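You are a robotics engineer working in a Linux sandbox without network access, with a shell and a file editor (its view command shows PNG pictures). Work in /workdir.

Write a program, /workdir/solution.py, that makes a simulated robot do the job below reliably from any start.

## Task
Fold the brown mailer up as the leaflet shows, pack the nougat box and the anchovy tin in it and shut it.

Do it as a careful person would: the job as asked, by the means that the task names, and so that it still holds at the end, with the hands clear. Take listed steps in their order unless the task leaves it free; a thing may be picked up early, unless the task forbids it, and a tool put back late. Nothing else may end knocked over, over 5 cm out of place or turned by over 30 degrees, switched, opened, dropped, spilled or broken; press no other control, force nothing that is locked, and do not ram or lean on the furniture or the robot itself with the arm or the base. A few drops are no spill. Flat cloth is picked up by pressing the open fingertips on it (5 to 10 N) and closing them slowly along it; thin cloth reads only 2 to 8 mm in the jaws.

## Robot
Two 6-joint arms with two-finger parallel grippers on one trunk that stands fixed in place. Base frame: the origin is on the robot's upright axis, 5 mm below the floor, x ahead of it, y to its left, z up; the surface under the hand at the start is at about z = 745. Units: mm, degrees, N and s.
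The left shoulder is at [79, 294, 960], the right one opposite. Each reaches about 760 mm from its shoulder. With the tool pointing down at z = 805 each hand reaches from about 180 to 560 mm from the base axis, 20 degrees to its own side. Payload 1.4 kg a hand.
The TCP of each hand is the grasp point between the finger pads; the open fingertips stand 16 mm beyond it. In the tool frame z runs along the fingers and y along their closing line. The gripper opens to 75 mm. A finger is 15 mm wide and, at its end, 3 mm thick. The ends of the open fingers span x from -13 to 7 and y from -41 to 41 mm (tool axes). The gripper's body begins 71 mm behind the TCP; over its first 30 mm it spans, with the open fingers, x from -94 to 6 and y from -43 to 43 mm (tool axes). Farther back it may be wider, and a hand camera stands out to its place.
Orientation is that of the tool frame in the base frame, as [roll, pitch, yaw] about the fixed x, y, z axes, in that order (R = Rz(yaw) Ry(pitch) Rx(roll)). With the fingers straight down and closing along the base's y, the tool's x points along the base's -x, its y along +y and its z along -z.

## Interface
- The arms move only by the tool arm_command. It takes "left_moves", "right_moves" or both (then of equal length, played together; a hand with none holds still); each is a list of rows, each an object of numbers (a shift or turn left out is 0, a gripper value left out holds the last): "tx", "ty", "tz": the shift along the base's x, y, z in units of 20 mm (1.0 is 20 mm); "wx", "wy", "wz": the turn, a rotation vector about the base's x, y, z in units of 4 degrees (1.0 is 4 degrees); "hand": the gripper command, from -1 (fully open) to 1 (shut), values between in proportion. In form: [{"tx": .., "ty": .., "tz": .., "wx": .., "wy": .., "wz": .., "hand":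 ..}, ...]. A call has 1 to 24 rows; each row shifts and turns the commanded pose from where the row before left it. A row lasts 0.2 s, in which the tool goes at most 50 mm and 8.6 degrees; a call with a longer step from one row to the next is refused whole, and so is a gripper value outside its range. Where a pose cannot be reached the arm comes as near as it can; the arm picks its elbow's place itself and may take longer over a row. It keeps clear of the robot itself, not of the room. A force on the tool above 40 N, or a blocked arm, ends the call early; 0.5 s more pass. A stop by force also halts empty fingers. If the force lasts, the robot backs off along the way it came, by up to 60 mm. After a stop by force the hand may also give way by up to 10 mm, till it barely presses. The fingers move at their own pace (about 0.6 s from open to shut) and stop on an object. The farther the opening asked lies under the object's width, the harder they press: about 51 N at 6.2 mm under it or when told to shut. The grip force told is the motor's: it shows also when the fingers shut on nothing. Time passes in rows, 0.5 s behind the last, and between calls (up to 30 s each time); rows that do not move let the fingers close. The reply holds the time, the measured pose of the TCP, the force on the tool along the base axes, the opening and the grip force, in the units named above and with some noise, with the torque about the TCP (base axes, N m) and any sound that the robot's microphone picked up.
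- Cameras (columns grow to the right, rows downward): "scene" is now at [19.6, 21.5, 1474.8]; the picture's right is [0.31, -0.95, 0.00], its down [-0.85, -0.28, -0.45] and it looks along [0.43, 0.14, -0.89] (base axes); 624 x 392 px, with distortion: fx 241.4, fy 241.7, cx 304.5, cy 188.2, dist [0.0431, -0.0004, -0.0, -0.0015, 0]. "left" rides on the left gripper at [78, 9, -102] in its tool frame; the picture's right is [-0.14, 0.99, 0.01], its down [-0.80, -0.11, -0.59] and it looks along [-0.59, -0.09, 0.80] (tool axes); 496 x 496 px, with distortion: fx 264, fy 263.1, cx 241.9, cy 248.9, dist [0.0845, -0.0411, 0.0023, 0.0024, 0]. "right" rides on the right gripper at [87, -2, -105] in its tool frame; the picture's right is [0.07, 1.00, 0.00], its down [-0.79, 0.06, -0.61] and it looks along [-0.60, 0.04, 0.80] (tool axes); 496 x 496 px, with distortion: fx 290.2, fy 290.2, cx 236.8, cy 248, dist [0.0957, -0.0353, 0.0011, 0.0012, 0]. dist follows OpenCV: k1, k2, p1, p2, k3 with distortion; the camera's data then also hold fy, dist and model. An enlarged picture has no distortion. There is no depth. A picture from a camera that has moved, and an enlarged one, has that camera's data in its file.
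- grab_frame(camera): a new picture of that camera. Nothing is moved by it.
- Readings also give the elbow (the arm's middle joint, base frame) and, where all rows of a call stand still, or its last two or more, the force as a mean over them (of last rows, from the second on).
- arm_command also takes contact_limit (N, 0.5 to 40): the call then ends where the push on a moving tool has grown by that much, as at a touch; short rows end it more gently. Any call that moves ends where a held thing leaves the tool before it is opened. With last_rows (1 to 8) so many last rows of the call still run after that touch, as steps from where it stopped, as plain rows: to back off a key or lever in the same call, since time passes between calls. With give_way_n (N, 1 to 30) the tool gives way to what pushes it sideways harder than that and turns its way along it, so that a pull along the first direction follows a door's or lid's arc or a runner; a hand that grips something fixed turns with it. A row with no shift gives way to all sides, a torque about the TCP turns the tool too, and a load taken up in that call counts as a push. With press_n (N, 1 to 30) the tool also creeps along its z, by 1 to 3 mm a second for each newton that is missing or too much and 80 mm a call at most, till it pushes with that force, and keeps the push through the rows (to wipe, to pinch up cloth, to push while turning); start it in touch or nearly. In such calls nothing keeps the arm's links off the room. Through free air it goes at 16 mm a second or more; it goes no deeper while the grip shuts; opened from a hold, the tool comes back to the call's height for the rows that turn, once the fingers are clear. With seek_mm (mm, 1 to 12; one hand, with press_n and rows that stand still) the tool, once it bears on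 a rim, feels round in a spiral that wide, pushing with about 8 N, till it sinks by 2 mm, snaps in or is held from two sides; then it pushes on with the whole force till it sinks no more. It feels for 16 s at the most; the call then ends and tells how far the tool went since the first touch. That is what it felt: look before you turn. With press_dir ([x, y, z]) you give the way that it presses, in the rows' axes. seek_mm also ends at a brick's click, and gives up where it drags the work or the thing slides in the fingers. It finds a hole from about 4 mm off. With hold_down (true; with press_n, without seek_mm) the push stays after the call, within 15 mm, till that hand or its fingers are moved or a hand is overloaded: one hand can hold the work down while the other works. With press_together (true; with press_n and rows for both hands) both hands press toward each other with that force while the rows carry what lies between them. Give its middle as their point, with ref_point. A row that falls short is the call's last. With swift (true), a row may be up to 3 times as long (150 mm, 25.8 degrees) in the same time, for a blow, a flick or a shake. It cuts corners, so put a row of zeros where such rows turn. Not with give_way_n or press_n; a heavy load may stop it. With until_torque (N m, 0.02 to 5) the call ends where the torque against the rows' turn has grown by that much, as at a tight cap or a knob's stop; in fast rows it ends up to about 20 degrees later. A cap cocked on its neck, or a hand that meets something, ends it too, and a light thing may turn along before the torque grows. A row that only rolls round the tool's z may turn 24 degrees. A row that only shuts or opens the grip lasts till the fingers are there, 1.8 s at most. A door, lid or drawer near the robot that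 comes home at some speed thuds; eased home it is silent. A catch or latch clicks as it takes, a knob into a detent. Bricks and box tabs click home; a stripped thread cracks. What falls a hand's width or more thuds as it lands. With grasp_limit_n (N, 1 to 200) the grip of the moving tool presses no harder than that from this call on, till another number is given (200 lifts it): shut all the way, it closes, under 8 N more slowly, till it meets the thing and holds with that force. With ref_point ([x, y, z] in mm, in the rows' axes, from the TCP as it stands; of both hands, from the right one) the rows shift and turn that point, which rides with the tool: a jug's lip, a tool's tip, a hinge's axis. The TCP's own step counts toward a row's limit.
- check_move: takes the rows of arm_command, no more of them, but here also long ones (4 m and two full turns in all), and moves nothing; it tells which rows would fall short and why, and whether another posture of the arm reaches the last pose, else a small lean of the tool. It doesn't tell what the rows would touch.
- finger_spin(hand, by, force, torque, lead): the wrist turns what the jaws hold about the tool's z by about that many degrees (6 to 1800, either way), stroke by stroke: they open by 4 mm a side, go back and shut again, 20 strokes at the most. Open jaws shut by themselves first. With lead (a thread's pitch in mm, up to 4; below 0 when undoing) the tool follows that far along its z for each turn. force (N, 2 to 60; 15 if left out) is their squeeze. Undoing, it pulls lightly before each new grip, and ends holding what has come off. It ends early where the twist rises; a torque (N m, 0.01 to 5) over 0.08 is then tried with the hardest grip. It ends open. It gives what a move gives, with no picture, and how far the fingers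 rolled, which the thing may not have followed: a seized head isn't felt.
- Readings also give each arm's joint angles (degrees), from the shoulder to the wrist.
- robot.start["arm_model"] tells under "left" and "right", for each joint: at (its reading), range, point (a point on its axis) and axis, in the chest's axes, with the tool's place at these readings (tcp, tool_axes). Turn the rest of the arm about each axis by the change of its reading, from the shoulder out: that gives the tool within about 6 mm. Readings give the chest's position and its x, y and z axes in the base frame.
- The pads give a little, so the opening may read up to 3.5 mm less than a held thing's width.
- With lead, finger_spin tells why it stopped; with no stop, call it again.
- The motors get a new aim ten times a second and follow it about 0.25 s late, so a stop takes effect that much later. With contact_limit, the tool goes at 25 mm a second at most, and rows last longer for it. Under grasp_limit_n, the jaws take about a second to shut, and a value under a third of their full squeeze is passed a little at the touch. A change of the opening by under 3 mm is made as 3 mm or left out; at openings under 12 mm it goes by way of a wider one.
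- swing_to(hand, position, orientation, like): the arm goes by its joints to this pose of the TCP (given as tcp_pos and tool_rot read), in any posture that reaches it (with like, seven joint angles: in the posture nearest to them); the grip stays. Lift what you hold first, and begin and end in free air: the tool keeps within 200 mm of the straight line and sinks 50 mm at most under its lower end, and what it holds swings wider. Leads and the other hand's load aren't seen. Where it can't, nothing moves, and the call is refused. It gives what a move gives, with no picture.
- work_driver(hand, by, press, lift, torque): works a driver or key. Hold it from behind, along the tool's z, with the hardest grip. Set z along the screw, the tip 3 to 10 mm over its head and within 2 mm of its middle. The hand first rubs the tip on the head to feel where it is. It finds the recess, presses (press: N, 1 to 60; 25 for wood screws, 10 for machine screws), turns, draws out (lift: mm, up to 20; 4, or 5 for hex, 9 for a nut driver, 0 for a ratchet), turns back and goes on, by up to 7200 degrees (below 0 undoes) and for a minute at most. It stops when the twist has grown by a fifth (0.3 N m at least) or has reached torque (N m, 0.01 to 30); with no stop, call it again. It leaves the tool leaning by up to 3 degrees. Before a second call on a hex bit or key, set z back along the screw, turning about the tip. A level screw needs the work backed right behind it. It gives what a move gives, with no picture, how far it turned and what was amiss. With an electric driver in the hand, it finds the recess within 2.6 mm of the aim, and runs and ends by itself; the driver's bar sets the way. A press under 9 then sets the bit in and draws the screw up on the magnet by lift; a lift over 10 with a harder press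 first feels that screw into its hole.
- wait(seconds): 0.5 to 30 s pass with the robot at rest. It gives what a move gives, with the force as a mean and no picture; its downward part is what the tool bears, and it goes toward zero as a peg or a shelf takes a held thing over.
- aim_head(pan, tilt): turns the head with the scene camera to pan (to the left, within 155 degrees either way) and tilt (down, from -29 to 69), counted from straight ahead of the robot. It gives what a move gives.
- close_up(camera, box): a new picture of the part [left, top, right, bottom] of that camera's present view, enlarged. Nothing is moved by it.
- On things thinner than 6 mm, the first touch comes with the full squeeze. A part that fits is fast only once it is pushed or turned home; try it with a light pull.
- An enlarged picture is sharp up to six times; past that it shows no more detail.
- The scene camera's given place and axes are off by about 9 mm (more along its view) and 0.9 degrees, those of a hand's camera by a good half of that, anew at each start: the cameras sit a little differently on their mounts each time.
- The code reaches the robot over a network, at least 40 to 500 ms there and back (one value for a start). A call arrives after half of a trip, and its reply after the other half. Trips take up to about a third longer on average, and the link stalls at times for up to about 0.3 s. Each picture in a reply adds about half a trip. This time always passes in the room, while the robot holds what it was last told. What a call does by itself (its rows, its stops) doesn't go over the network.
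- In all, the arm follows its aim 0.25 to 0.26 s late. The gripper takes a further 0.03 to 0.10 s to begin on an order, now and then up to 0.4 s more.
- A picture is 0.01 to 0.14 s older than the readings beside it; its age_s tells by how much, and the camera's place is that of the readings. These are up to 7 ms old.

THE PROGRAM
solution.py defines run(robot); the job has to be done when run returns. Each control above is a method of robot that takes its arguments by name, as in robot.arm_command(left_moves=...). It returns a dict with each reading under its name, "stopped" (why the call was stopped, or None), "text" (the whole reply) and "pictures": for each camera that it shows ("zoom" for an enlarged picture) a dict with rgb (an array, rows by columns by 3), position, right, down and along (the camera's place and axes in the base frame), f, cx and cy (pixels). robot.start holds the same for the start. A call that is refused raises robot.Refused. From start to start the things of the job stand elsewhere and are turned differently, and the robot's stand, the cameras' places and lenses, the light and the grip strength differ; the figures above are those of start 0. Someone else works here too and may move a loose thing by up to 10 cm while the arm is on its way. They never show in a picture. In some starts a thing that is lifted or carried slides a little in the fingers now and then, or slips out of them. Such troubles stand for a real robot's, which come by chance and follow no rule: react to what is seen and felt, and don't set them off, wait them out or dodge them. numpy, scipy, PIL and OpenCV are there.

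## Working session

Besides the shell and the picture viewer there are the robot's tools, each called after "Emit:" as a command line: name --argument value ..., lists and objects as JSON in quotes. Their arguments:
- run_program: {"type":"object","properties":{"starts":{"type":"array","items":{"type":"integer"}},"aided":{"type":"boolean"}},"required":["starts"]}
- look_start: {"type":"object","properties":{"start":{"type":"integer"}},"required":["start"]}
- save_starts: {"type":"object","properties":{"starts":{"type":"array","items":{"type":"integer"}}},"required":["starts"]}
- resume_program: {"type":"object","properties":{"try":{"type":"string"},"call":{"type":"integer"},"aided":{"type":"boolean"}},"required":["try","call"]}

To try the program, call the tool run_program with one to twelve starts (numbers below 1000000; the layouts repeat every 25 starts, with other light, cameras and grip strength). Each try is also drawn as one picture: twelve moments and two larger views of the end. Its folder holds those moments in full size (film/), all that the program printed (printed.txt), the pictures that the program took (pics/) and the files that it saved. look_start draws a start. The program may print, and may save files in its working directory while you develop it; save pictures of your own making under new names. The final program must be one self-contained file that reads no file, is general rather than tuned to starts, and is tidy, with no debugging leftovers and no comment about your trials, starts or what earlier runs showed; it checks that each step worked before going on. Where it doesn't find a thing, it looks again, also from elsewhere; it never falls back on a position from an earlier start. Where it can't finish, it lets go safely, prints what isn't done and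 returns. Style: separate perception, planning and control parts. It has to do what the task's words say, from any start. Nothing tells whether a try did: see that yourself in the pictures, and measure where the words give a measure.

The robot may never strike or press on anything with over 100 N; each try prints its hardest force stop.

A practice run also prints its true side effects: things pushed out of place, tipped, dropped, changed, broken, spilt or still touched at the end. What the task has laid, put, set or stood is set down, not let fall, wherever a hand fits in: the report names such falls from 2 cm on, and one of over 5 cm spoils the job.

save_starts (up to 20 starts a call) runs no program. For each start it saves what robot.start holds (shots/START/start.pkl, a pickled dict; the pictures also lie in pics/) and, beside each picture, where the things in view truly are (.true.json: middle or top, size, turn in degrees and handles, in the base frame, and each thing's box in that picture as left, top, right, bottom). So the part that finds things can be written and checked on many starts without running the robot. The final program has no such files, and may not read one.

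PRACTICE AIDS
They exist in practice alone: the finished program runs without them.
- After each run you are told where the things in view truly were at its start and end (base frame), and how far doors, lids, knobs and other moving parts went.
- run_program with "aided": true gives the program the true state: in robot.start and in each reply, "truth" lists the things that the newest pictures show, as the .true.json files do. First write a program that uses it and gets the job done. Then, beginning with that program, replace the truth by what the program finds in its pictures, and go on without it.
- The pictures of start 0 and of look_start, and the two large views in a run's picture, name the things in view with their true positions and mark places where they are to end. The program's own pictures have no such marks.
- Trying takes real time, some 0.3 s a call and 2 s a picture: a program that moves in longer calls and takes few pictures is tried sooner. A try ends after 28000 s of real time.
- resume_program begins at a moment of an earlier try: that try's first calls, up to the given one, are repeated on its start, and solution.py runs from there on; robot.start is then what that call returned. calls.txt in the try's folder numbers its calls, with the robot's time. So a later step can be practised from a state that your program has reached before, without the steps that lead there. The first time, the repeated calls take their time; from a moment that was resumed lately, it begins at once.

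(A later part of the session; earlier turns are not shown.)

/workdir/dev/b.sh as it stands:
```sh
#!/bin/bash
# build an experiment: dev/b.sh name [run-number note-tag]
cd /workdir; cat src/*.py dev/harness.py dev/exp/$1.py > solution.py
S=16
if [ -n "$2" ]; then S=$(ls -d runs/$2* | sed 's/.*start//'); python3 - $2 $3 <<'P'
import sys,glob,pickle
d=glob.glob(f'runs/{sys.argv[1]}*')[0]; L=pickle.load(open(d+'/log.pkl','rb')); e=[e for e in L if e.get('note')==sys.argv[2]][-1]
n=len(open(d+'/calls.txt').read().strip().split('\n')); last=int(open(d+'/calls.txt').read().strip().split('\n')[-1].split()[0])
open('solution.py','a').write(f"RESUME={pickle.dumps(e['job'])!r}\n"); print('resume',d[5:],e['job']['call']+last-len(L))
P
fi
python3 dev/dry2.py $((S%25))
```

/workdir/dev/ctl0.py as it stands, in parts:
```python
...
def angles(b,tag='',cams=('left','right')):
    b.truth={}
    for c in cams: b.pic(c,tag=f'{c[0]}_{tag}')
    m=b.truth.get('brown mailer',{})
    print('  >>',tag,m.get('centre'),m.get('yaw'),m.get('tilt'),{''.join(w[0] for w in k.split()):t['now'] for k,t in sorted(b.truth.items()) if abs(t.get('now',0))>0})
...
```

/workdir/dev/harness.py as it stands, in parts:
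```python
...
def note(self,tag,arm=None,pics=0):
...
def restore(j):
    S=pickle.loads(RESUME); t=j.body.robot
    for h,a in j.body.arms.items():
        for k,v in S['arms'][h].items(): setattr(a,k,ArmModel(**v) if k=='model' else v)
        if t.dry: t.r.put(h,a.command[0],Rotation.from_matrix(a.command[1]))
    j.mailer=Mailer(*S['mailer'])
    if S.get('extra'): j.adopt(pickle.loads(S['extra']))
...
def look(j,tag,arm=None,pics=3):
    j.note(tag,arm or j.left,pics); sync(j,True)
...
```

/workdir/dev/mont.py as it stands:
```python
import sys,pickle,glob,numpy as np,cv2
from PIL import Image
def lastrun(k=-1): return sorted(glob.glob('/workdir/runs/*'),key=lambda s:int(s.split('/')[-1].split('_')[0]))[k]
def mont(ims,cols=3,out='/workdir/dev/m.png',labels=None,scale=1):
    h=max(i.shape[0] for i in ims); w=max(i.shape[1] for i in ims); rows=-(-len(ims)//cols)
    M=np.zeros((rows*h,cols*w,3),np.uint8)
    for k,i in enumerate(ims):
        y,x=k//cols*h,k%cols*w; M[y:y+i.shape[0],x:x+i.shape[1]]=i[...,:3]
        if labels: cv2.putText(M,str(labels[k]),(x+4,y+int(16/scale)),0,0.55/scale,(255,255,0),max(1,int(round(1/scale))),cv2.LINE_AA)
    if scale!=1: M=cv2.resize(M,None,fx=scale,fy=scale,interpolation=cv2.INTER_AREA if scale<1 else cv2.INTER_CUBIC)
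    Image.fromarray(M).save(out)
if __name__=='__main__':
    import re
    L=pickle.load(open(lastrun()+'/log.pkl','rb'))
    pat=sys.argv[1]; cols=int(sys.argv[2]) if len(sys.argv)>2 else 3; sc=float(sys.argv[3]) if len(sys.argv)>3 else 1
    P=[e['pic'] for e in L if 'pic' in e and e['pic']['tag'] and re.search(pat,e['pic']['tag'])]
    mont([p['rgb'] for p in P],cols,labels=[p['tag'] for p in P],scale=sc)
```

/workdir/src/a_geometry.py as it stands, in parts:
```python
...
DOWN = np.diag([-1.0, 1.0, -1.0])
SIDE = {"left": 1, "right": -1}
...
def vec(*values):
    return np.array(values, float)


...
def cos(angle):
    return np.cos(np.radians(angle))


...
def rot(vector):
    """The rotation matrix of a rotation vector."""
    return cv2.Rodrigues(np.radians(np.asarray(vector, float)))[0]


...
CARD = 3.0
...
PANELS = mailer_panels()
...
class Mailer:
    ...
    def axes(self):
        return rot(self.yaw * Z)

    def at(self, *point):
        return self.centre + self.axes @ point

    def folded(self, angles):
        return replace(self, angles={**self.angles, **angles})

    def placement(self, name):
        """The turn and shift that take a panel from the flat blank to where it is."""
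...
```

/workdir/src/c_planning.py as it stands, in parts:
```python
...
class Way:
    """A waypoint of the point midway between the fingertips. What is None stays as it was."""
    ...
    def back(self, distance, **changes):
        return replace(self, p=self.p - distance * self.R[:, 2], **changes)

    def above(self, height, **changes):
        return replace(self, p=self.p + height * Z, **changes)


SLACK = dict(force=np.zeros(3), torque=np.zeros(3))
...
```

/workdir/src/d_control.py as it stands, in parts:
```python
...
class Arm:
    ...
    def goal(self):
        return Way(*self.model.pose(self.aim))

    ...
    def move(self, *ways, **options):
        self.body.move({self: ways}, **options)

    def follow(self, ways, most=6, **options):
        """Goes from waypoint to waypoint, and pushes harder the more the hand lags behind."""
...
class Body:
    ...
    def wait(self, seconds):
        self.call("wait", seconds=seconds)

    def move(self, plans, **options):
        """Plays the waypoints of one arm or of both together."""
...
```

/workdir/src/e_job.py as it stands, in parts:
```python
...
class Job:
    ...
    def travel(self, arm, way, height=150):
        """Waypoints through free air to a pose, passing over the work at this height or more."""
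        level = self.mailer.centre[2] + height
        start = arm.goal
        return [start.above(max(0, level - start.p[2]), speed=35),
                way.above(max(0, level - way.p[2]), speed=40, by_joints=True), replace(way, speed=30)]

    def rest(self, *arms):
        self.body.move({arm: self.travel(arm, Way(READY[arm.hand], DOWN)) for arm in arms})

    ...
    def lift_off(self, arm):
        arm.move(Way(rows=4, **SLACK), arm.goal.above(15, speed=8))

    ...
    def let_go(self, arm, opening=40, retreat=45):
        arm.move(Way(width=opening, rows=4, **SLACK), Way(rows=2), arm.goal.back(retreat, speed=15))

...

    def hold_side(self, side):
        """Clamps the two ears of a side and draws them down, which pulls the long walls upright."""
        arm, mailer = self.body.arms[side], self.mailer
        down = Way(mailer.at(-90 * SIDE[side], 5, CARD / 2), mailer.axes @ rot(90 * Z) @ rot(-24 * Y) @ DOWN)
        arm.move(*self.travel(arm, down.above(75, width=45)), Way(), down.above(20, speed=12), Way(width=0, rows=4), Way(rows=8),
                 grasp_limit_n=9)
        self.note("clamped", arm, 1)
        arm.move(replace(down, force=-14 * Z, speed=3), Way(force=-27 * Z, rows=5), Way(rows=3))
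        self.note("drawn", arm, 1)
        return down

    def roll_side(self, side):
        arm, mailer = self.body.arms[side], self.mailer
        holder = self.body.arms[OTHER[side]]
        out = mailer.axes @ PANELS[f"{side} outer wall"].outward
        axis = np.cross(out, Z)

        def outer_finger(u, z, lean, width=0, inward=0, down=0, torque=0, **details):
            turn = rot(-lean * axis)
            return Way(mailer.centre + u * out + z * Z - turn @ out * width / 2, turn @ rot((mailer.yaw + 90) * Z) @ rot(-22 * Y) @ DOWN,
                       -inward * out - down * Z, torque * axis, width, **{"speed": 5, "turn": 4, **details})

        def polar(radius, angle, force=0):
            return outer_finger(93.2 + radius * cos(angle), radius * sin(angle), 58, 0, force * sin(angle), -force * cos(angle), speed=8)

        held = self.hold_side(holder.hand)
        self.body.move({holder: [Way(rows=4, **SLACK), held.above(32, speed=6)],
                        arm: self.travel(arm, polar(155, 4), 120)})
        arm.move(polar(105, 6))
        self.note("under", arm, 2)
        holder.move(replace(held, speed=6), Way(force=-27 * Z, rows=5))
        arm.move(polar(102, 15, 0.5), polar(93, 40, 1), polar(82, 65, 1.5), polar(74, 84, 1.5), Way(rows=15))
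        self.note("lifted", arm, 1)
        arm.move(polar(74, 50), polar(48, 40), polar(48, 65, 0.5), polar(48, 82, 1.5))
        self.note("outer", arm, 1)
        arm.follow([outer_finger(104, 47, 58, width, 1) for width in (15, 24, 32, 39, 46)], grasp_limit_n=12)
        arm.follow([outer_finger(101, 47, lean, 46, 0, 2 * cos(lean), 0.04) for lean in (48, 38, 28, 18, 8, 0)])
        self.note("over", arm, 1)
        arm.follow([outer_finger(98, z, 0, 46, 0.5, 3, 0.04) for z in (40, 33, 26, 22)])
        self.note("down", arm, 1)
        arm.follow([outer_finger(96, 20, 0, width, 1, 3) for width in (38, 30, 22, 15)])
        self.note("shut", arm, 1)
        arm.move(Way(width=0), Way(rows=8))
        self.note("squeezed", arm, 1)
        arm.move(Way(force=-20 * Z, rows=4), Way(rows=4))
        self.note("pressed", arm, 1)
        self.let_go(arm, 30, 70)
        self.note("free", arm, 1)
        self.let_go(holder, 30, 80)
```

```bash
cd /workdir; cat $(ls -d runs/*|tail -1)/out.txt; python3 dev/mont.py 'under|^s_' 3 0.7
```

```text
clamped #2 t464 l e[-2 0 -1] F[0 0 0] w2.8 | 409 37 -89 bw=79 fw=86 lbe=89 lfe=89 l=-44 rbe=83 rfe=87
drawn #4 t467 l e[-13  2 -8] F[0  0 -27] w2.8 | 409 37 -89 bw=92 fw=92
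under #7 t474 r e[-1 -4 -3] F[0 0 0] w0.0 | 410 42 -89 tilt1 row=2
lifted #12 t485 r e[0 2 3] F[0 1 0] w0.0 | 411 42 -89 rbe=89 rfe=89 riw=3 rlw=-2 row=83 rwt=4
outer #14 t489 r e[-1 1 -1] F[0 1 0] w0.0 | 411 42 -89 riw=1 row=81 rwt=1
over #26 t501 r e[1 -3 18] F[0 0 -4] w45.4 | 411 42 -89 riw=22 row=90 rwt=70
down #31 t505 r e[-1 -5 38] F[0 3 -9] w45.1 | 411 42 -89 
shut #36 t509 r e[2 13 44] F[0 -1 -9] w28.6 | 411 42 -89 riw=24 rwt=69
squeezed #38 t516 r e[3 11 44] F[0 -1 -9] w26.0 | 411 42 -89 
pressed #40 t519 r e[-1 8 37] F[0  0 -20] w25.8 | 411 42 -89 riw=22 rwt=70
free #42 t522 r e[7 2 3] F[0 0 0] w30.0 | 411 42 -89 riw=14 row=80 rwt=52
right #45 t528 l e[1 0 1] F[0 0 0] w29.7 | 409 48 -92 lbe=85 lfe=88 rbe=84 riw=11 row=51 rwt=40
clamped #51 t538 r e[-1 1 -2] F[0 0 0] w2.8 | 409 48 -91 bw=87 rbe=89 riw=9 row=40 tf=-3
drawn #53 t542 r e[-7 -5 -5] F[0  0 -27] w2.8 | 408 48 -91 bw=92 row=32
under #56 t549 l e[-1 5 -4] F[0 0 0] w0.0 | 407 36 -91 tilt2 low=3 rbe=91 rfe=91 row=40
lifted #61 t560 l e[-1 -1 1] F[0 -1 0] w0.0 | 408 38 -91 lbe=89 lfe=89 liw=3 low=78 lwt=4
outer #63 t564 l e[-2 -2 0] F[0 -1 0] w0.0 | 408 38 -91 liw=1 lwt=1
over #75 t576 l e[1 1 15] F[-2 0 -5] w45.6 | 408 38 -91 liw=24 low=90 lwt=69
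down #80 t580 l e[0 4 35] F[0 -2 -9] w45.1 | 408 38 -91 
shut #85 t584 l e[1 -15 37] F[0 1 -9] w26.3 | 408 38 -91 
squeezed #87 t592 l e[1 -15 38] F[0 1 -9] w26.3 | 408 38 -91 
pressed #89 t594 l e[-2 -13 33] F[0  0 -20] w26.3 | 408 38 -91 
free #91 t597 l e[9 0 2] F[0 0 0] w30.2 | 408 38 -91 liw=13 low=76 lwt=51
NOTE 93 ['stopped in row 2 (right hand): the force on the tool passed its limit at 56 N (the readings are from after the stop); the commanded pose is now the measured one']
EXC Trouble('the move was stopped: stopped in row 2 (right hand): the force on the tool passed its limit at 56 N (the readings are from after the stop); the commanded pose is now the measured one') ['go:j.roll_side(side); j.rest(L,R); look(j,side)', 'roll_side:self.let_go(holder, 30, 80)', 'let_go:arm.move(Way(width=opening, rows=4, **SLACK), Way(rows=2), a']
```

View /workdir/dev/m.png

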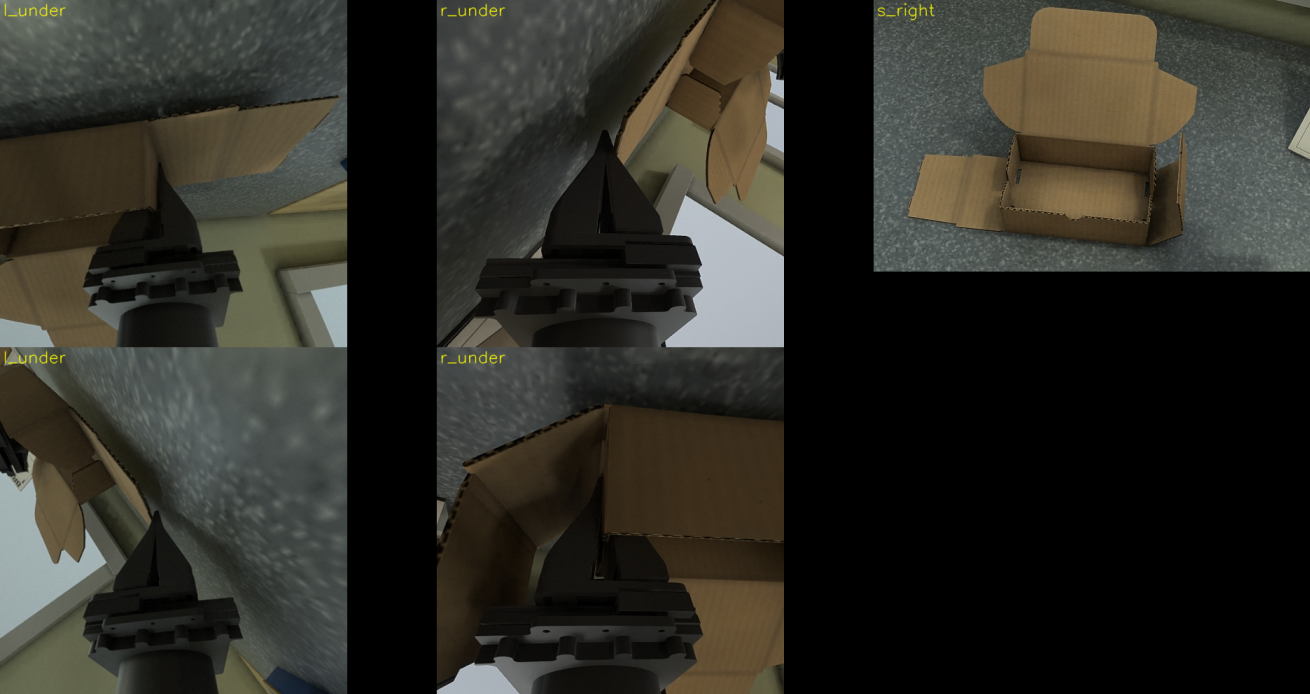

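```bash
cd /workdir && python3 - <<'E'
s=open('src/e_job.py').read()
i=s.index("    def hold_side(self, side):"); k=s.index("    def roll_side(self, side):")
s=s[:i]+'''    def astride(self, side):
        return Way(self.mailer.at(-90 * SIDE[side], 8, CARD / 2), self.mailer.axes @ rot(90 * Z) @ rot(-24 * Y) @ DOWN)

    def draw_ears(self, arm):
        """Clamps the two ears of a side and draws them down, which pulls the long walls upright."""
        down = self.astride(arm.hand)
        arm.move(Way(rows=3, **SLACK), down.above(22, speed=8, width=30), Way(width=0, rows=3), Way(rows=7), grasp_limit_n=14)
        self.note("clamped", arm, 1)
        arm.move(replace(down, force=-18 * Z, speed=2), Way(rows=3))
        self.note("drawn", arm, 2)
        arm.move(Way(rows=4, **SLACK), Way(width=30, rows=3))

'''+s[k:]
s=s.replace('''        held = self.hold_side(holder.hand)
        self.body.move({holder: [Way(rows=4, **SLACK), held.above(32, speed=6)],
''','''        held = self.astride(holder.hand)
        holder.move(*self.travel(holder, held.above(75, width=45)), Way(), held.above(8, speed=12), Way(width=0, rows=4), Way(rows=7),
                    grasp_limit_n=14)
        self.body.move({holder: [held.above(40, speed=6)],
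''')
s=s.replace('''        holder.move(replace(held, speed=6), Way(force=-27 * Z, rows=5))
''','''        holder.move(held.above(8, speed=6), Way(width=26, rows=4), replace(held, speed=4), Way(force=-20 * Z, rows=4))
''')
s=s.replace('''        arm.move(Way(force=-20 * Z, rows=4), Way(rows=4))
        self.note("pressed", arm, 1)
''','''        arm.move(Way(force=-15 * Z, rows=4), Way(rows=4))
        self.note("pressed", arm, 1)
''')
s=s.replace("arm.move(Way(width=opening, rows=4, **SLACK), Way(rows=2), arm.goal.back(retreat, speed=15))","arm.move(Way(rows=3, **SLACK), Way(width=opening, rows=3), Way(), arm.goal.back(retreat, speed=15))")
open('src/e_job.py','w').write(s)
E
cat > dev/exp/h3.py <<'E'
def go(j):
    restore(j); b=j.body; L,R=j.left,j.right; t=b.robot
    R.move(Way(width=0,**SLACK),Way(rows=10),Way(force=-15*Z,rows=4),grasp_limit_n=12); j.note('sq',R,1)
    j.lift_off(L); L.move(*j.travel(L,j.astride('left').above(75,width=45),100),j.astride('left').above(22,speed=12))
    j.draw_ears(L); j.note('released',R,1)
    j.let_go(R,30,70); j.note('free',R,1); j.rest(L,R); look(j,'right')
    if not t.dry and j.mailer.angles['right outer wall']<80: return
    j.roll_side('left'); j.rest(L,R); look(j,'left')
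E
dev/b.sh h3 041 shut
```

```text
resume 041_start16 377
dry done
```

Emit:
resume_program --try "041_start16" --call 377 --aided true

```text
start 16: the program ran to its end; ended at 667 s after 18 calls; force stops 0; side effects: none; picture: runs/044_start16/film.png
truly, at the start (base frame, mm): brown mailer middle [385.0, -4.0, 736.0], turned -90.0 degrees; nougat box middle [308.0, -323.0, 743.0], turned 109.0 degrees; brown mailer inside top [389.0, -4.0, 738.0], turned -90.0 degrees; anchovy tin middle [465.0, 285.0, 745.0], turned 5.0 degrees; brown mailer right wall top middle [386.0, -162.0, 736.0], turned to -0.0 degrees (shut 90.0, open 0.0); brown mailer right inner wall middle [386.0, -195.0, 736.0], turned to 0.0 degrees (shut 90.0, open 0.0); brown mailer right outer wall middle [385.0, -128.0, 736.0], turned to -0.0 degrees (shut 90.0, open 0.0); brown mailer right front ear middle [302.0, -118.0, 736.0], turned to -0.0 degrees (shut 90.0, open 0.0); brown mailer right back ear middle [468.0, -117.0, 736.0], turned to -0.0 degrees (shut 90.0, open 0.0); brown mailer front wall middle [300.0, -5.0, 736.0], turned to 0.0 degrees (shut 90.0, open 0.0); brown mailer back wall middle [469.0, -4.0, 736.0], turned to -0.0 degrees (shut 90.0, open 0.0); brown mailer right lid wing middle [553.0, -108.0, 736.0], turned to 0.0 degrees (shut 90.0, open 0.0); steel barrel middle [381.0, 660.0, 782.0], turned -66.0 degrees; brown mailer lid middle [552.0, -3.0, 736.0], turned to -0.0 degrees (shut 90.0, open 0.0); mailer leaflet middle [501.0, -462.0, 867.0], turned -118.0 degrees; brown mailer left front ear middle [301.0, 109.0, 736.0], turned to -0.0 degrees (shut 90.0, open 0.0)
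truly, at the end (base frame, mm): brown mailer middle [409.0, 36.0, 736.0], turned -89.0 degrees; nougat box middle [308.0, -323.0, 743.0], turned 109.0 degrees; brown mailer inside top [413.0, 36.0, 738.0], turned -89.0 degrees; anchovy tin middle [485.0, 441.0, 745.0], turned 0.0 degrees; brown mailer right wall top middle [410.0, -95.0, 788.0], turned to 35.2 degrees (shut 90.0, open 0.0); brown mailer right inner wall middle [410.0, -68.0, 802.0], turned to 71.3 degrees (shut 90.0, open 0.0); brown mailer right front ear middle [378.0, -56.0, 767.0], turned to 87.1 degrees (shut 90.0, open 0.0); brown mailer left inner wall middle [406.0, 227.0, 737.0], turned to -0.2 degrees (shut 90.0, open 0.0); brown mailer right outer wall middle [410.0, -77.0, 760.0], turned to 51.9 degrees (shut 90.0, open 0.0); brown mailer left wall top middle [406.0, 193.0, 737.0], turned to 0.2 degrees (shut 90.0, open 0.0); brown mailer right back ear middle [445.0, -57.0, 769.0], turned to 83.4 degrees (shut 90.0, open 0.0); brown mailer left front ear middle [375.0, 126.0, 767.0], turned to 87.5 degrees (shut 90.0, open 0.0); brown mailer right lid wing middle [516.0, -67.0, 827.0], turned to -1.4 degrees (shut 90.0, open 0.0); brown mailer left outer wall middle [407.0, 160.0, 736.0], turned to 0.7 degrees (shut 90.0, open 0.0); mailer leaflet middle [501.0, -462.0, 867.0], turned -118.0 degrees; brown mailer left back ear middle [443.0, 128.0, 769.0], turned to 85.1 degrees (shut 90.0, open 0.0)
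truly, parts that move: brown mailer right wall top turns from 90 (shut) to 0 (open) degrees: -0 at the start, -0 to 60.1 on the way, 35.2 at the end; brown mailer right inner wall turns from 90 (shut) to 0 (open) degrees: 0 at the start, 0 to 121.7 on the way, 71.3 at the end; brown mailer right outer wall turns from 90 (shut) to 0 (open) degrees: -0 at the start, -0 to 90.4 on the way, 51.9 at the end; brown mailer right front ear turns from 90 (shut) to 0 (open) degrees: -0 at the start, -0 to 89.9 on the way, 87.1 at the end; brown mailer right back ear turns from 90 (shut) to 0 (open) degrees: -0 at the start, -0 to 90 on the way, 83.4 at the end; brown mailer front wall turns from 90 (shut) to 0 (open) degrees: 0 at the start, 0 to 86.4 on the way, 86.4 at the end; brown mailer back wall turns from 90 (shut) to 0 (open) degrees: -0 at the start, -0 to 80.9 on the way, 80.7 at the end; brown mailer right lid wing turns from 90 (shut) to 0 (open) degrees: 0 at the start, -1.4 to 0 on the way, -1.4 at the end
```

```bash
cd /workdir; cat $(ls -d runs/*|tail -1)/out.txt; python3 dev/mont.py '^s_' 2 1
```

```text
sq #1 t643 r e[-1 -1 -4] F[0  0 -15] w10.4 | 409 40 -89 bw=79 fw=86 lbe=77 lfe=88 l=-44 rbe=90 rfe=90 riw=122 row=90 rwt=56
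clamped #5 t653 l e[-3 1 -2] F[0 0 0] w2.5 | 408 40 -89 lbe=91 lfe=91 riw=120 rwt=60
drawn #7 t657 l e[-5 2 -2] F[0  0 -18] w2.8 | 408 40 -89 
released #10 t659 r e[-2 -2 -5] F[0  0 -15] w8.7 | 408 40 -89 bw=81 lbe=85 lfe=88
free #12 t662 r e[2 0 2] F[0 0 0] w29.7 | 409 36 -89 rbe=83 rfe=87 riw=71 row=52 rwt=35
right #14 t666 l e[3 0 3] F[0 0 0] w30.5 | 409 36 -89 
```

View /workdir/dev/m.png

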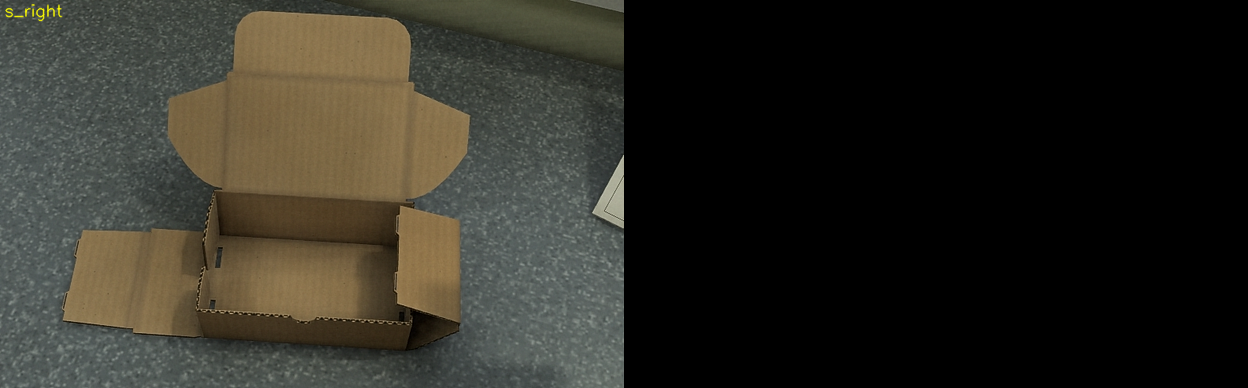

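```bash
cd /workdir && python3 - <<'E'
s=open('src/e_job.py').read()
i=s.index("        held = self.astride(holder.hand)")
s=s[:i]+'''        held = self.astride(holder.hand)
        flat = self.mailer.angles[f"{side} outer wall"] < 30
        holder.move(*self.travel(holder, held.above(75, width=45)), Way(), held.above(8, speed=12))
        if flat:
            holder.move(Way(width=0, rows=4), Way(rows=7), grasp_limit_n=14)
            self.body.move({holder: [held.above(40, speed=6)], arm: self.travel(arm, polar(155, 4), 120)})
            arm.move(polar(105, 6))
        holder.move(held.above(8, speed=6), Way(width=26, rows=4), replace(held, speed=4), Way(force=-20 * Z, rows=4))
        if flat:
            arm.move(polar(102, 15, 0.5), polar(93, 40, 1), polar(82, 65, 1.5), polar(74, 84, 1.5), Way(rows=15), polar(74, 50))
        else:
            arm.move(*self.travel(arm, polar(110, 20), 120))
        arm.move(polar(48, 35), polar(48, 65, 0.5), polar(48, 82, 1.5))
        arm.follow([outer_finger(104, 47, 58, width, 1) for width in (15, 24, 32, 39, 46)], grasp_limit_n=14)
        arm.follow([outer_finger(105, 48, lean, 46, 0, 2 * cos(lean), 0.04) for lean in (48, 38, 28, 18, 8, 0)])
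        self.note("over", arm, 1)
        self.draw_ears(holder)
        arm.follow([outer_finger(98, z, 0, 46, 0.5, 3, 0.04) for z in (46, 40, 33, 26, 22)])
        self.note("down", arm, 1)
        arm.follow([outer_finger(96, 20, 0, width, 1, 3) for width in (38, 30, 22, 15)])
        self.note("shut", arm, 1)
        arm.move(Way(width=0), Way(rows=8))
        self.note("squeezed", arm, 1)
        holder.move(Way(rows=4, **SLACK), Way(width=30, rows=3))
        self.note("released", arm, 1)
        arm.move(Way(force=-15 * Z, rows=4), Way(rows=4))
        self.note("pressed", arm, 1)
        self.let_go(arm, 30, 70)
        self.note("free", arm, 1)
        self.let_go(holder, 30, 80)
'''
s=s.replace('''        self.note("drawn", arm, 2)
        arm.move(Way(rows=4, **SLACK), Way(width=30, rows=3))
''','''        self.note("drawn", arm, 2)
''').replace("Way(width=0, rows=3), Way(rows=7), grasp_limit_n=14)\n        self.note(\"clamped\"","Way(width=0, rows=3), Way(rows=7), grasp_limit_n=9)\n        self.note(\"clamped\"").replace("force=-18 * Z, speed=2","force=-22 * Z, speed=2")
open('src/e_job.py','w').write(s)
E
cat > dev/exp/h2.py <<'E'
def go(j):
    restore(j); b=j.body; L,R=j.left,j.right; t=b.robot
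    for side in('right','left'):
        j.roll_side(side); j.rest(L,R); look(j,side)
        if not t.dry and j.mailer.angles[side+' outer wall']<80: return
E
dev/b.sh h2 041 ears
```

```text
resume 041_start16 273
dry done
```

Emit:
resume_program --try "041_start16" --call 273 --aided true

```text
start 16: the program ran to its end; ended at 533 s after 50 calls; force stops 0; side effects: none; picture: runs/045_start16/film.png
truly, at the start (base frame, mm): brown mailer middle [385.0, -4.0, 736.0], turned -90.0 degrees; nougat box middle [308.0, -323.0, 743.0], turned 109.0 degrees; brown mailer inside top [389.0, -4.0, 738.0], turned -90.0 degrees; anchovy tin middle [465.0, 285.0, 745.0], turned 5.0 degrees; brown mailer right wall top middle [386.0, -162.0, 736.0], turned to -0.0 degrees (shut 90.0, open 0.0); brown mailer right inner wall middle [386.0, -195.0, 736.0], turned to 0.0 degrees (shut 90.0, open 0.0); brown mailer right outer wall middle [385.0, -128.0, 736.0], turned to -0.0 degrees (shut 90.0, open 0.0); brown mailer right front ear middle [302.0, -118.0, 736.0], turned to -0.0 degrees (shut 90.0, open 0.0); brown mailer right back ear middle [468.0, -117.0, 736.0], turned to -0.0 degrees (shut 90.0, open 0.0); brown mailer front wall middle [300.0, -5.0, 736.0], turned to 0.0 degrees (shut 90.0, open 0.0); brown mailer back wall middle [469.0, -4.0, 736.0], turned to -0.0 degrees (shut 90.0, open 0.0); brown mailer right lid wing middle [553.0, -108.0, 736.0], turned to 0.0 degrees (shut 90.0, open 0.0); steel barrel middle [381.0, 660.0, 782.0], turned -66.0 degrees; brown mailer lid middle [552.0, -3.0, 736.0], turned to -0.0 degrees (shut 90.0, open 0.0); mailer leaflet middle [501.0, -462.0, 867.0], turned -118.0 degrees; brown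 mailer left front ear middle [301.0, 109.0, 736.0], turned to -0.0 degrees (shut 90.0, open 0.0)
truly, at the end (base frame, mm): brown mailer middle [403.0, 47.0, 736.0], turned -90.0 degrees; nougat box middle [308.0, -323.0, 743.0], turned 109.0 degrees; brown mailer inside top [407.0, 47.0, 738.0], turned -90.0 degrees; anchovy tin middle [485.0, 441.0, 745.0], turned 0.0 degrees; brown mailer right wall top middle [403.0, -84.0, 787.0], turned to 43.4 degrees (shut 90.0, open 0.0); brown mailer right inner wall middle [403.0, -55.0, 801.0], turned to 65.6 degrees (shut 90.0, open 0.0); brown mailer left inner wall middle [403.0, 238.0, 738.0], turned to 0.7 degrees (shut 90.0, open 0.0); brown mailer right front ear middle [371.0, -44.0, 767.0], turned to 87.1 degrees (shut 90.0, open 0.0); brown mailer right outer wall middle [403.0, -65.0, 760.0], turned to 51.6 degrees (shut 90.0, open 0.0); brown mailer left wall top middle [403.0, 205.0, 737.0], turned to 0.9 degrees (shut 90.0, open 0.0); brown mailer left front ear middle [371.0, 139.0, 767.0], turned to 85.9 degrees (shut 90.0, open 0.0); brown mailer right lid wing middle [501.0, -57.0, 832.0], turned to -1.4 degrees (shut 90.0, open 0.0); brown mailer right back ear middle [436.0, -45.0, 767.0], turned to 83.5 degrees (shut 90.0, open 0.0); brown mailer left outer wall middle [403.0, 171.0, 736.0], turned to 0.5 degrees (shut 90.0, open 0.0); brown mailer left lid wing middle [501.0, 152.0, 832.0], turned to -0.7 degrees (shut 90.0, open 0.0); brown mailer left back ear middle [436.0, 139.0, 767.0], turned to 85.3 degrees (shut 90.0, open 0.0)
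truly, parts that move: brown mailer right wall top turns from 90 (shut) to 0 (open) degrees: -0 at the start, -0 to 75.9 on the way, 43.4 at the end; brown mailer right inner wall turns from 90 (shut) to 0 (open) degrees: 0 at the start, 0 to 111.2 on the way, 65.6 at the end; brown mailer right outer wall turns from 90 (shut) to 0 (open) degrees: -0 at the start, -0 to 90.4 on the way, 51.6 at the end; brown mailer right front ear turns from 90 (shut) to 0 (open) degrees: -0 at the start, -0 to 90.1 on the way, 87.1 at the end; brown mailer right back ear turns from 90 (shut) to 0 (open) degrees: -0 at the start, -0 to 93 on the way, 83.5 at the end; brown mailer front wall turns from 90 (shut) to 0 (open) degrees: 0 at the start, 0 to 86.6 on the way, 86.6 at the end; brown mailer back wall turns from 90 (shut) to 0 (open) degrees: -0 at the start, -0 to 91.4 on the way, 85.5 at the end; brown mailer right lid wing turns from 90 (shut) to 0 (open) degrees: 0 at the start, -1.5 to 0 on the way, -1.4 at the end
```

```bash
cd /workdir; cat $(ls -d runs/*|tail -1)/out.txt
```

```text
over #19 t498 r e[-17  2 -8] F[-3 -1 -4] w45.9 | 411 45 -89 bw=81 fw=87 lbe=85 lfe=88 rbe=89 rfe=89 riw=63 rlw=-2 row=88 rwt=76
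clamped #21 t504 l e[3 0 3] F[0 0 0] w2.8 | 409 34 -86 lbe=87
drawn #23 t507 l e[-11  0 -4] F[0  0 -22] w2.8 | 409 33 -86 bw=91 lfe=86
down #30 t512 r e[9 1 6] F[1 2 -4] w46.2 | 410 33 -85 riw=68 row=90 rwt=69
shut #35 t515 r e[-5 -2 -7] F[-1 2 -2] w14.0 | 410 33 -85 riw=105
squeezed #37 t518 r e[-6 -4 -7] F[-1 2 -2] w9.2 | 410 33 -86 riw=111
released #39 t520 r e[-7 -3 -7] F[-1 2 -2] w9.0 | 410 35 -87 lbe=85
pressed #41 t523 r e[-7 -6 -8] F[0  0 -15] w9.0 | 410 35 -87 
free #43 t526 r e[5 1 -1] F[0 0 0] w30.2 | 407 27 -89 tilt9 bw=90 low=9 riw=77 row=81 rwt=48
right #46 t533 l e[1 0 0] F[0 0 0] w30.5 | 403 47 -90 low=0 rbe=84 rfe=87 riw=66 row=52 rwt=43
```

```bash
cd /workdir && python3 - <<'E'
s=open('src/e_job.py').read()
i=s.index("        held = self.astride(holder.hand)")
s=s[:i]+'''        held = self.astride(holder.hand)
        flat = self.mailer.angles[f"{side} outer wall"] < 30
        holder.move(*self.travel(holder, held.above(75, width=45)), Way(), held.above(16, speed=12),
                    Way(width=0, rows=4), Way(rows=7), grasp_limit_n=9)
        holder.move(replace(held, force=-22 * Z, speed=2), Way(rows=3))
        self.note("drawn", holder, 1)
        if flat:
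            self.body.move({holder: [Way(rows=3, **SLACK), held.above(34, speed=6)], arm: self.travel(arm, polar(155, 4), 120)})
            arm.move(polar(105, 6))
        holder.move(replace(held, speed=6), Way(force=-20 * Z, rows=4), Way(width=20, rows=4))
        self.note("released", holder, 1)
        if flat:
            arm.move(polar(102, 15, 0.5), polar(93, 40, 1), polar(82, 65, 1.5), polar(74, 84, 1.5), Way(rows=15), polar(74, 50))
        else:
            arm.move(*self.travel(arm, polar(110, 20), 120))
        arm.move(polar(48, 35), polar(48, 65, 0.5), polar(48, 82, 1.5))
        self.note("outer", arm, 2)
        arm.follow([outer_finger(104, 47, 58, width, 1) for width in (15, 24, 32, 39, 46)], grasp_limit_n=9)
        arm.follow([outer_finger(103, 48, lean, 46, 0, 2 * cos(lean), 0.04) for lean in (48, 38, 28, 18, 8, 0)])
        self.note("over", arm, 1)
        arm.follow([outer_finger(98, z, 0, 46, 0.5, 3, 0.04) for z in (42, 36, 30)])
        self.note("down", arm, 1)
        arm.follow([outer_finger(96, z, 0, width, 1, 3) for z, width in ((28, 38), (25, 30), (22, 22), (20, 15))])
        self.note("shut", arm, 1)
        arm.move(Way(width=0), Way(rows=12))
        self.note("squeezed", arm, 1)
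        arm.move(Way(force=-22 * Z, rows=5), Way(rows=4))
        self.note("pressed", arm, 1)
        self.let_go(arm, 30, 70)
        self.note("free", arm, 1)
        self.let_go(holder, 30, 80)
'''
i=s.index("    def draw_ears"); k=s.index("    def roll_side"); s=s[:i]+s[k:]
s=s.replace("-90 * SIDE[side], 8, CARD","-90 * SIDE[side], 22, CARD")
open('src/e_job.py','w').write(s)
E
dev/b.sh h2 041 ears
```

```text
resume 041_start16 273
dry done
```

Emit:
resume_program --try "041_start16" --call 273 --aided true

```text
start 16: the program ran to its end; ended at 476 s after 7 calls; force stops 1, the hardest at 55 N; side effects: parcel is still touched; parcel left back ear is still touched; parcel right inner is still touched; picture: runs/046_start16/film.png
truly, at the start (base frame, mm): brown mailer middle [385.0, -4.0, 736.0], turned -90.0 degrees; nougat box middle [308.0, -323.0, 743.0], turned 109.0 degrees; brown mailer inside top [389.0, -4.0, 738.0], turned -90.0 degrees; anchovy tin middle [465.0, 285.0, 745.0], turned 5.0 degrees; brown mailer right wall top middle [386.0, -162.0, 736.0], turned to -0.0 degrees (shut 90.0, open 0.0); brown mailer right inner wall middle [386.0, -195.0, 736.0], turned to 0.0 degrees (shut 90.0, open 0.0); brown mailer right outer wall middle [385.0, -128.0, 736.0], turned to -0.0 degrees (shut 90.0, open 0.0); brown mailer right front ear middle [302.0, -118.0, 736.0], turned to -0.0 degrees (shut 90.0, open 0.0); brown mailer right back ear middle [468.0, -117.0, 736.0], turned to -0.0 degrees (shut 90.0, open 0.0); brown mailer front wall middle [300.0, -5.0, 736.0], turned to 0.0 degrees (shut 90.0, open 0.0); brown mailer back wall middle [469.0, -4.0, 736.0], turned to -0.0 degrees (shut 90.0, open 0.0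); brown mailer right lid wing middle [553.0, -108.0, 736.0], turned to 0.0 degrees (shut 90.0, open 0.0); steel barrel middle [381.0, 660.0, 782.0], turned -66.0 degrees; brown mailer lid middle [552.0, -3.0, 736.0], turned to -0.0 degrees (shut 90.0, open 0.0); mailer leaflet middle [501.0, -462.0, 867.0], turned -118.0 degrees; brown mailer left front ear middle [301.0, 109.0, 736.0], turned to -0.0 degrees (shut 90.0, open 0.0)
truly, at the end (base frame, mm): brown mailer middle [414.0, 50.0, 736.0], turned -89.0 degrees; nougat box middle [308.0, -323.0, 743.0], turned 109.0 degrees; brown mailer inside top [418.0, 51.0, 738.0], turned -89.0 degrees; brown mailer left back ear middle [447.0, 141.0, 768.0], turned to 89.4 degrees (shut 90.0, open 0.0); brown mailer right inner wall middle [416.0, -140.0, 746.0], turned to 2.5 degrees (shut 90.0, open 0.0); brown mailer left outer wall middle [412.0, 174.0, 736.0], turned to 0.0 degrees (shut 90.0, open 0.0); brown mailer left front ear middle [381.0, 142.0, 766.0], turned to 85.3 degrees (shut 90.0, open 0.0); brown mailer right wall top middle [416.0, -107.0, 741.0], turned to 2.8 degrees (shut 90.0, open 0.0); brown mailer left wall top middle [412.0, 208.0, 736.0], turned to -0.0 degrees (shut 90.0, open 0.0); brown mailer back wall middle [472.0, 51.0, 767.0], turned to 82.7 degrees (shut 90.0, open 0.0); brown mailer right outer wall middle [415.0, -73.0, 738.0], turned to 4.3 degrees (shut 90.0, open 0.0); brown mailer left inner wall middle [411.0, 242.0, 736.0], turned to -0.0 degrees (shut 90.0, open 0.0); brown mailer front wall middle [359.0, 50.0, 766.0], turned to 87.9 degrees (shut 90.0, open 0.0); brown mailer left lid wing middle [515.0, 156.0, 830.0], turned to -0.7 degrees (shut 90.0, open 0.0);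 brown mailer right front ear middle [384.0, -41.0, 766.0], turned to 86.9 degrees (shut 90.0, open 0.0); brown mailer lid middle [516.0, 52.0, 830.0], turned to -43.7 degrees (shut 90.0, open 0.0)
truly, parts that move: brown mailer right wall top turns from 90 (shut) to 0 (open) degrees: -0 at the start, -0 to 2.8 on the way, 2.8 at the end; brown mailer right inner wall turns from 90 (shut) to 0 (open) degrees: 0 at the start, 0 to 2.5 on the way, 2.5 at the end; brown mailer right outer wall turns from 90 (shut) to 0 (open) degrees: -0 at the start, -0 to 4.3 on the way, 4.3 at the end; brown mailer right front ear turns from 90 (shut) to 0 (open) degrees: -0 at the start, -0 to 87 on the way, 86.9 at the end; brown mailer right back ear turns from 90 (shut) to 0 (open) degrees: -0 at the start, -0 to 83.4 on the way, 83.2 at the end; brown mailer front wall turns from 90 (shut) to 0 (open) degrees: 0 at the start, 0 to 87.9 on the way, 87.9 at the end; brown mailer back wall turns from 90 (shut) to 0 (open) degrees: -0 at the start, -0 to 92.5 on the way, 82.7 at the end; brown mailer right lid wing turns from 90 (shut) to 0 (open) degrees: 0 at the start, -1.5 to 0 on the way, -1.5 at the end
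```

```bash
cd /workdir; cat $(ls -d runs/*|tail -1)/out.txt
```

```text
drawn #3 t466 l e[-16  2 -5] F[0  0 -22] w2.8 | 409 37 -89 bw=92 fw=87 lbe=89 lfe=88 l=-44 rbe=83 rfe=87 tf=-3
NOTE 7 ['stopped in row 11 (left hand): the force on the tool passed its limit at 55 N (the readings are from after the stop); the commanded pose is now the measured one']
EXC Trouble('the move was stopped: stopped in row 11 (left hand): the force on the tool passed its limit at 55 N (the readings are from after the stop); the commanded pose is now the measured one') ['go:j.roll_side(side); j.rest(L,R); look(j,side)', 'roll_side:holder.move(replace(held, speed=6), Way(force=-20 * Z, rows=']
```

```bash
cd /workdir && cat > dev/exp/h4.py <<'E'
def go(j):
    restore(j); b=j.body; L,R=j.left,j.right; t=b.robot
    def show(tag):
        if t.dry: return
        t.truth={}; t.grab_frame(camera='right'); t.grab_frame(camera='left'); T=t.truth
        print(tag,'t%.0f'%t.last['time_s'],[T[k]['now'] if k in T else None for k in('back wall','lid','front wall')],T['brown mailer']['centre'])
    def watch():
        for s in (5,15,30): b.wait(s); show('w')
    R.move(*j.travel(R,Way(j.mailer.at(60,-20,160),rot(-10*Y)@DOWN)))
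    show('start'); m=j.mailer
    held=j.astride('left').above(16)
    L.move(*j.travel(L,held.above(60,width=45)),Way(),replace(held,speed=12),Way(width=0,rows=4),Way(rows=7),grasp_limit_n=20)
    h=m.at(0,54,0); ax=m.axes[:,0]
    def arc(a): return Way(h+rot(a*ax)@(held.p-h),rot(a*ax)@held.R,turn=1)
    for a in (5,10,14,10,6): L.move(arc(a),Way()); show(f'arc{a}')
    j.let_go(L,25,80); show('free'); watch()
    look(j,'x',L,2); m=j.mailer.folded({'back wall':88})
    def tip(lid):
        Rl,tl=m.folded({'lid':lid}).placement('lid'); return Way(Rl@vec(-60,200,-4)+tl,rot(-58*X)@rot(-30*Y)@DOWN,width=0,speed=4)
    w=tip(-62); out=replace(w,p=w.p+vec(10,90,0),speed=15)
    L.move(*j.travel(L,out,220),replace(w,speed=12))
    for a in (-40,-30,-20,-10,-20,-30,-40,-55): L.move(tip(a),Way()); show(f'lid{a}')
    L.move(out); watch()
E
dev/b.sh h4 041 ears
```

```text
resume 041_start16 273
dry doneCLOSE -11 motor/motor ['go:760', 'move:432']
```

Emit:
resume_program --try "041_start16" --call 273 --aided true

```text
start 16: the program ran to its end; ended at 611 s after 70 calls; force stops 0; side effects: none; picture: runs/047_start16/film.png
truly, at the start (base frame, mm): brown mailer middle [385.0, -4.0, 736.0], turned -90.0 degrees; nougat box middle [308.0, -323.0, 743.0], turned 109.0 degrees; brown mailer inside top [389.0, -4.0, 738.0], turned -90.0 degrees; anchovy tin middle [465.0, 285.0, 745.0], turned 5.0 degrees; brown mailer right wall top middle [386.0, -162.0, 736.0], turned to -0.0 degrees (shut 90.0, open 0.0); brown mailer right inner wall middle [386.0, -195.0, 736.0], turned to 0.0 degrees (shut 90.0, open 0.0); brown mailer right outer wall middle [385.0, -128.0, 736.0], turned to -0.0 degrees (shut 90.0, open 0.0); brown mailer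 right front ear middle [302.0, -118.0, 736.0], turned to -0.0 degrees (shut 90.0, open 0.0); brown mailer right back ear middle [468.0, -117.0, 736.0], turned to -0.0 degrees (shut 90.0, open 0.0); brown mailer front wall middle [300.0, -5.0, 736.0], turned to 0.0 degrees (shut 90.0, open 0.0); brown mailer back wall middle [469.0, -4.0, 736.0], turned to -0.0 degrees (shut 90.0, open 0.0); brown mailer right lid wing middle [553.0, -108.0, 736.0], turned to 0.0 degrees (shut 90.0, open 0.0); steel barrel middle [381.0, 660.0, 782.0], turned -66.0 degrees; brown mailer lid middle [552.0, -3.0, 736.0], turned to -0.0 degrees (shut 90.0, open 0.0); mailer leaflet middle [501.0, -462.0, 867.0], turned -118.0 degrees; brown mailer left front ear middle [301.0, 109.0, 736.0], turned to -0.0 degrees (shut 90.0, open 0.0)
truly, at the end (base frame, mm): brown mailer middle [383.0, 5.0, 736.0], turned -82.0 degrees; nougat box middle [308.0, -323.0, 743.0], turned 109.0 degrees; brown mailer inside top [387.0, 5.0, 738.0], turned -82.0 degrees; anchovy tin middle [485.0, 441.0, 745.0], turned 0.0 degrees; brown mailer left lid wing middle [467.0, 121.0, 833.0], turned to -0.5 degrees (shut 90.0, open 0.0); brown mailer lid middle [481.0, 18.0, 833.0], turned to -40.3 degrees (shut 90.0, open 0.0); brown mailer right lid wing middle [495.0, -85.0, 833.0], turned to -1.5 degrees (shut 90.0, open 0.0); brown mailer front wall middle [327.0, -2.0, 766.0], turned to 86.7 degrees (shut 90.0, open 0.0); brown mailer back wall middle [439.0, 13.0, 767.0], turned to 83.7 degrees (shut 90.0, open 0.0); brown mailer right front ear middle [363.0, -90.0, 767.0], turned to 86.8 degrees (shut 90.0, open 0.0); brown mailer right back ear middle [428.0, -83.0, 768.0], turned to 83.2 degrees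 (shut 90.0, open 0.0); brown mailer tuck flap middle [538.0, 26.0, 886.0], turned to -2.8 degrees (shut 90.0, open 0.0); brown mailer left front ear middle [339.0, 91.0, 767.0], turned to 87.3 degrees (shut 90.0, open 0.0); brown mailer left back ear middle [404.0, 101.0, 768.0], turned to 85.0 degrees (shut 90.0, open 0.0); brown mailer right outer wall middle [399.0, -118.0, 736.0], turned to 0.0 degrees (shut 90.0, open 0.0); brown mailer right wall top middle [403.0, -152.0, 736.0], turned to -0.0 degrees (shut 90.0, open 0.0)
truly, parts that move: brown mailer right wall top turns from 90 (shut) to 0 (open) degrees: -0 at the start, -0 to -0 on the way, -0 at the end; brown mailer right inner wall turns from 90 (shut) to 0 (open) degrees: 0 at the start, 0 to 0 on the way, -0 at the end; brown mailer right outer wall turns from 90 (shut) to 0 (open) degrees: -0 at the start, -0 to 0.5 on the way, 0 at the end; brown mailer right front ear turns from 90 (shut) to 0 (open) degrees: -0 at the start, -0 to 87 on the way, 86.8 at the end; brown mailer right back ear turns from 90 (shut) to 0 (open) degrees: -0 at the start, -0 to 83.4 on the way, 83.2 at the end; brown mailer front wall turns from 90 (shut) to 0 (open) degrees: 0 at the start, 0 to 86.7 on the way, 86.7 at the end; brown mailer back wall turns from 90 (shut) to 0 (open) degrees: -0 at the start, -0 to 92.6 on the way, 83.7 at the end; brown mailer right lid wing turns from 90 (shut) to 0 (open) degrees: 0 at the start, -1.5 to 0 on the way, -1.5 at the end
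```

```bash
cd /workdir; cat $(ls -d runs/*|tail -1)/out.txt
```

```text
start t456 [79.2, -44.6, 86.5] [409.0, 38.0, 736.0]
arc5 t469 [83.8, -44.5, 86.5] [410.0, 41.0, 736.0]
arc10 t471 [88.8, -44.5, 86.7] [411.0, 41.0, 736.0]
arc14 t473 [92.5, -44.5, 86.7] [411.0, 41.0, 736.0]
arc10 t475 [88.0, -44.5, 86.7] [416.0, 37.0, 738.0]
arc6 t477 [85.5, -44.5, 86.7] [415.0, 37.0, 737.0]
free t480 [85.4, -44.5, 86.7] [415.0, 37.0, 736.0]
w t486 [85.4, -44.5, 86.7] [415.0, 37.0, 736.0]
w t502 [85.4, -44.5, 86.7] [415.0, 37.0, 736.0]
w t533 [85.4, -44.5, 86.7] [415.0, 37.0, 736.0]
x #32 t533 l e[2 2 3] F[0 0 0] w25.2 | 415 37 -87 bw=85 fw=87 lbe=85 lfe=88 l=-44 rbe=83 rfe=87 rlw=-2
lid-40 t543 [86.6, -41.7, 86.7] [400.0, 16.0, 736.0]
lid-30 t545 [87.2, -40.0, 86.7] [397.0, 15.0, 738.0]
lid-20 t546 [87.9, -39.9, 86.7] [390.0, 10.0, 739.0]
lid-10 t548 [88.2, -39.8, 86.7] [383.0, 6.0, 740.0]
lid-20 t550 [85.1, -40.2, 86.7] [382.0, 5.0, 736.0]
lid-30 t552 [84.1, -40.2, 86.7] [383.0, 5.0, 736.0]
lid-40 t554 [83.7, -40.3, 86.7] [383.0, 5.0, 736.0]
lid-55 t556 [83.7, -40.3, 86.7] [383.0, 5.0, 736.0]
w t564 [83.7, -40.3, 86.7] [383.0, 5.0, 736.0]
w t580 [83.7, -40.3, 86.7] [383.0, 5.0, 736.0]
w t610 [83.7, -40.3, 86.7] [383.0, 5.0, 736.0]
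```

```bash
cd /workdir && python3 - <<'E'
s=open('src/e_job.py').read()
i=s.index("        held = self.astride(holder.hand)"); k=s.index("        if flat:\n            arm.move(polar(102")
s=s[:i]+'''        flat = self.mailer.angles[f"{side} outer wall"] < 30
        held = self.clamp_side(holder, 8, 12, 35)
        self.note("clamped", holder, 1)
        if flat:
            self.body.move({holder: [held.above(34, speed=5)], arm: self.travel(arm, polar(155, 4), 120)})
            arm.move(polar(105, 6))
        holder.move(replace(held, speed=5), Way(force=-8 * Z, rows=3))
'''+s[k:]
i=s.index("    def astride"); k=s.index("    def roll_side")
s=s[:i]+'''    def clamp_side(self, arm, y, z, force):
        """Closes the jaws astride the hand's own side of the box."""
        way = Way(self.mailer.at(-90.5 * SIDE[arm.hand], y, z), self.mailer.axes @ rot(90 * Z) @ rot(-30 * Y) @ DOWN)
        arm.move(*self.travel(arm, way.above(75 - z, width=45)), Way(), replace(way, speed=12), Way(width=22, rows=2),
                 Way(width=0, rows=6), Way(rows=4), grasp_limit_n=force)
        return way

    def set_wall(self, arm, end, goal=88):
        """Turns a long wall by its ear."""
        way = self.clamp_side(arm, 28 if end == "back" else -15, 16, 20)
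        panel = PANELS[f"{end} wall"]
        hinge, axis = self.mailer.at(*panel.crease), self.mailer.axes @ panel.axis
        turns = [rot(axis * angle) for angle in np.linspace(0, goal - self.mailer.angles[f"{end} wall"], 10)]
        arm.move(*[Way(hinge + turn @ (way.p - hinge), turn @ way.R) for turn in turns], Way(rows=8))
        self.note("turned", arm, 1)
        self.let_go(arm, 30, 70)

'''+s[k:]
open('src/e_job.py','w').write(s)
E
cat > dev/exp/h2.py <<'E'
def go(j):
    restore(j); b=j.body; L,R=j.left,j.right; t=b.robot
    j.set_wall(L,'back'); look(j,'set',L,1)
    for side in('right','left'):
        j.roll_side(side); j.rest(L,R); look(j,side)
        if not t.dry and j.mailer.angles[side+' outer wall']<80: return
E
dev/b.sh h2 041 ears
```

```text
resume 041_start16 273
dry done
```

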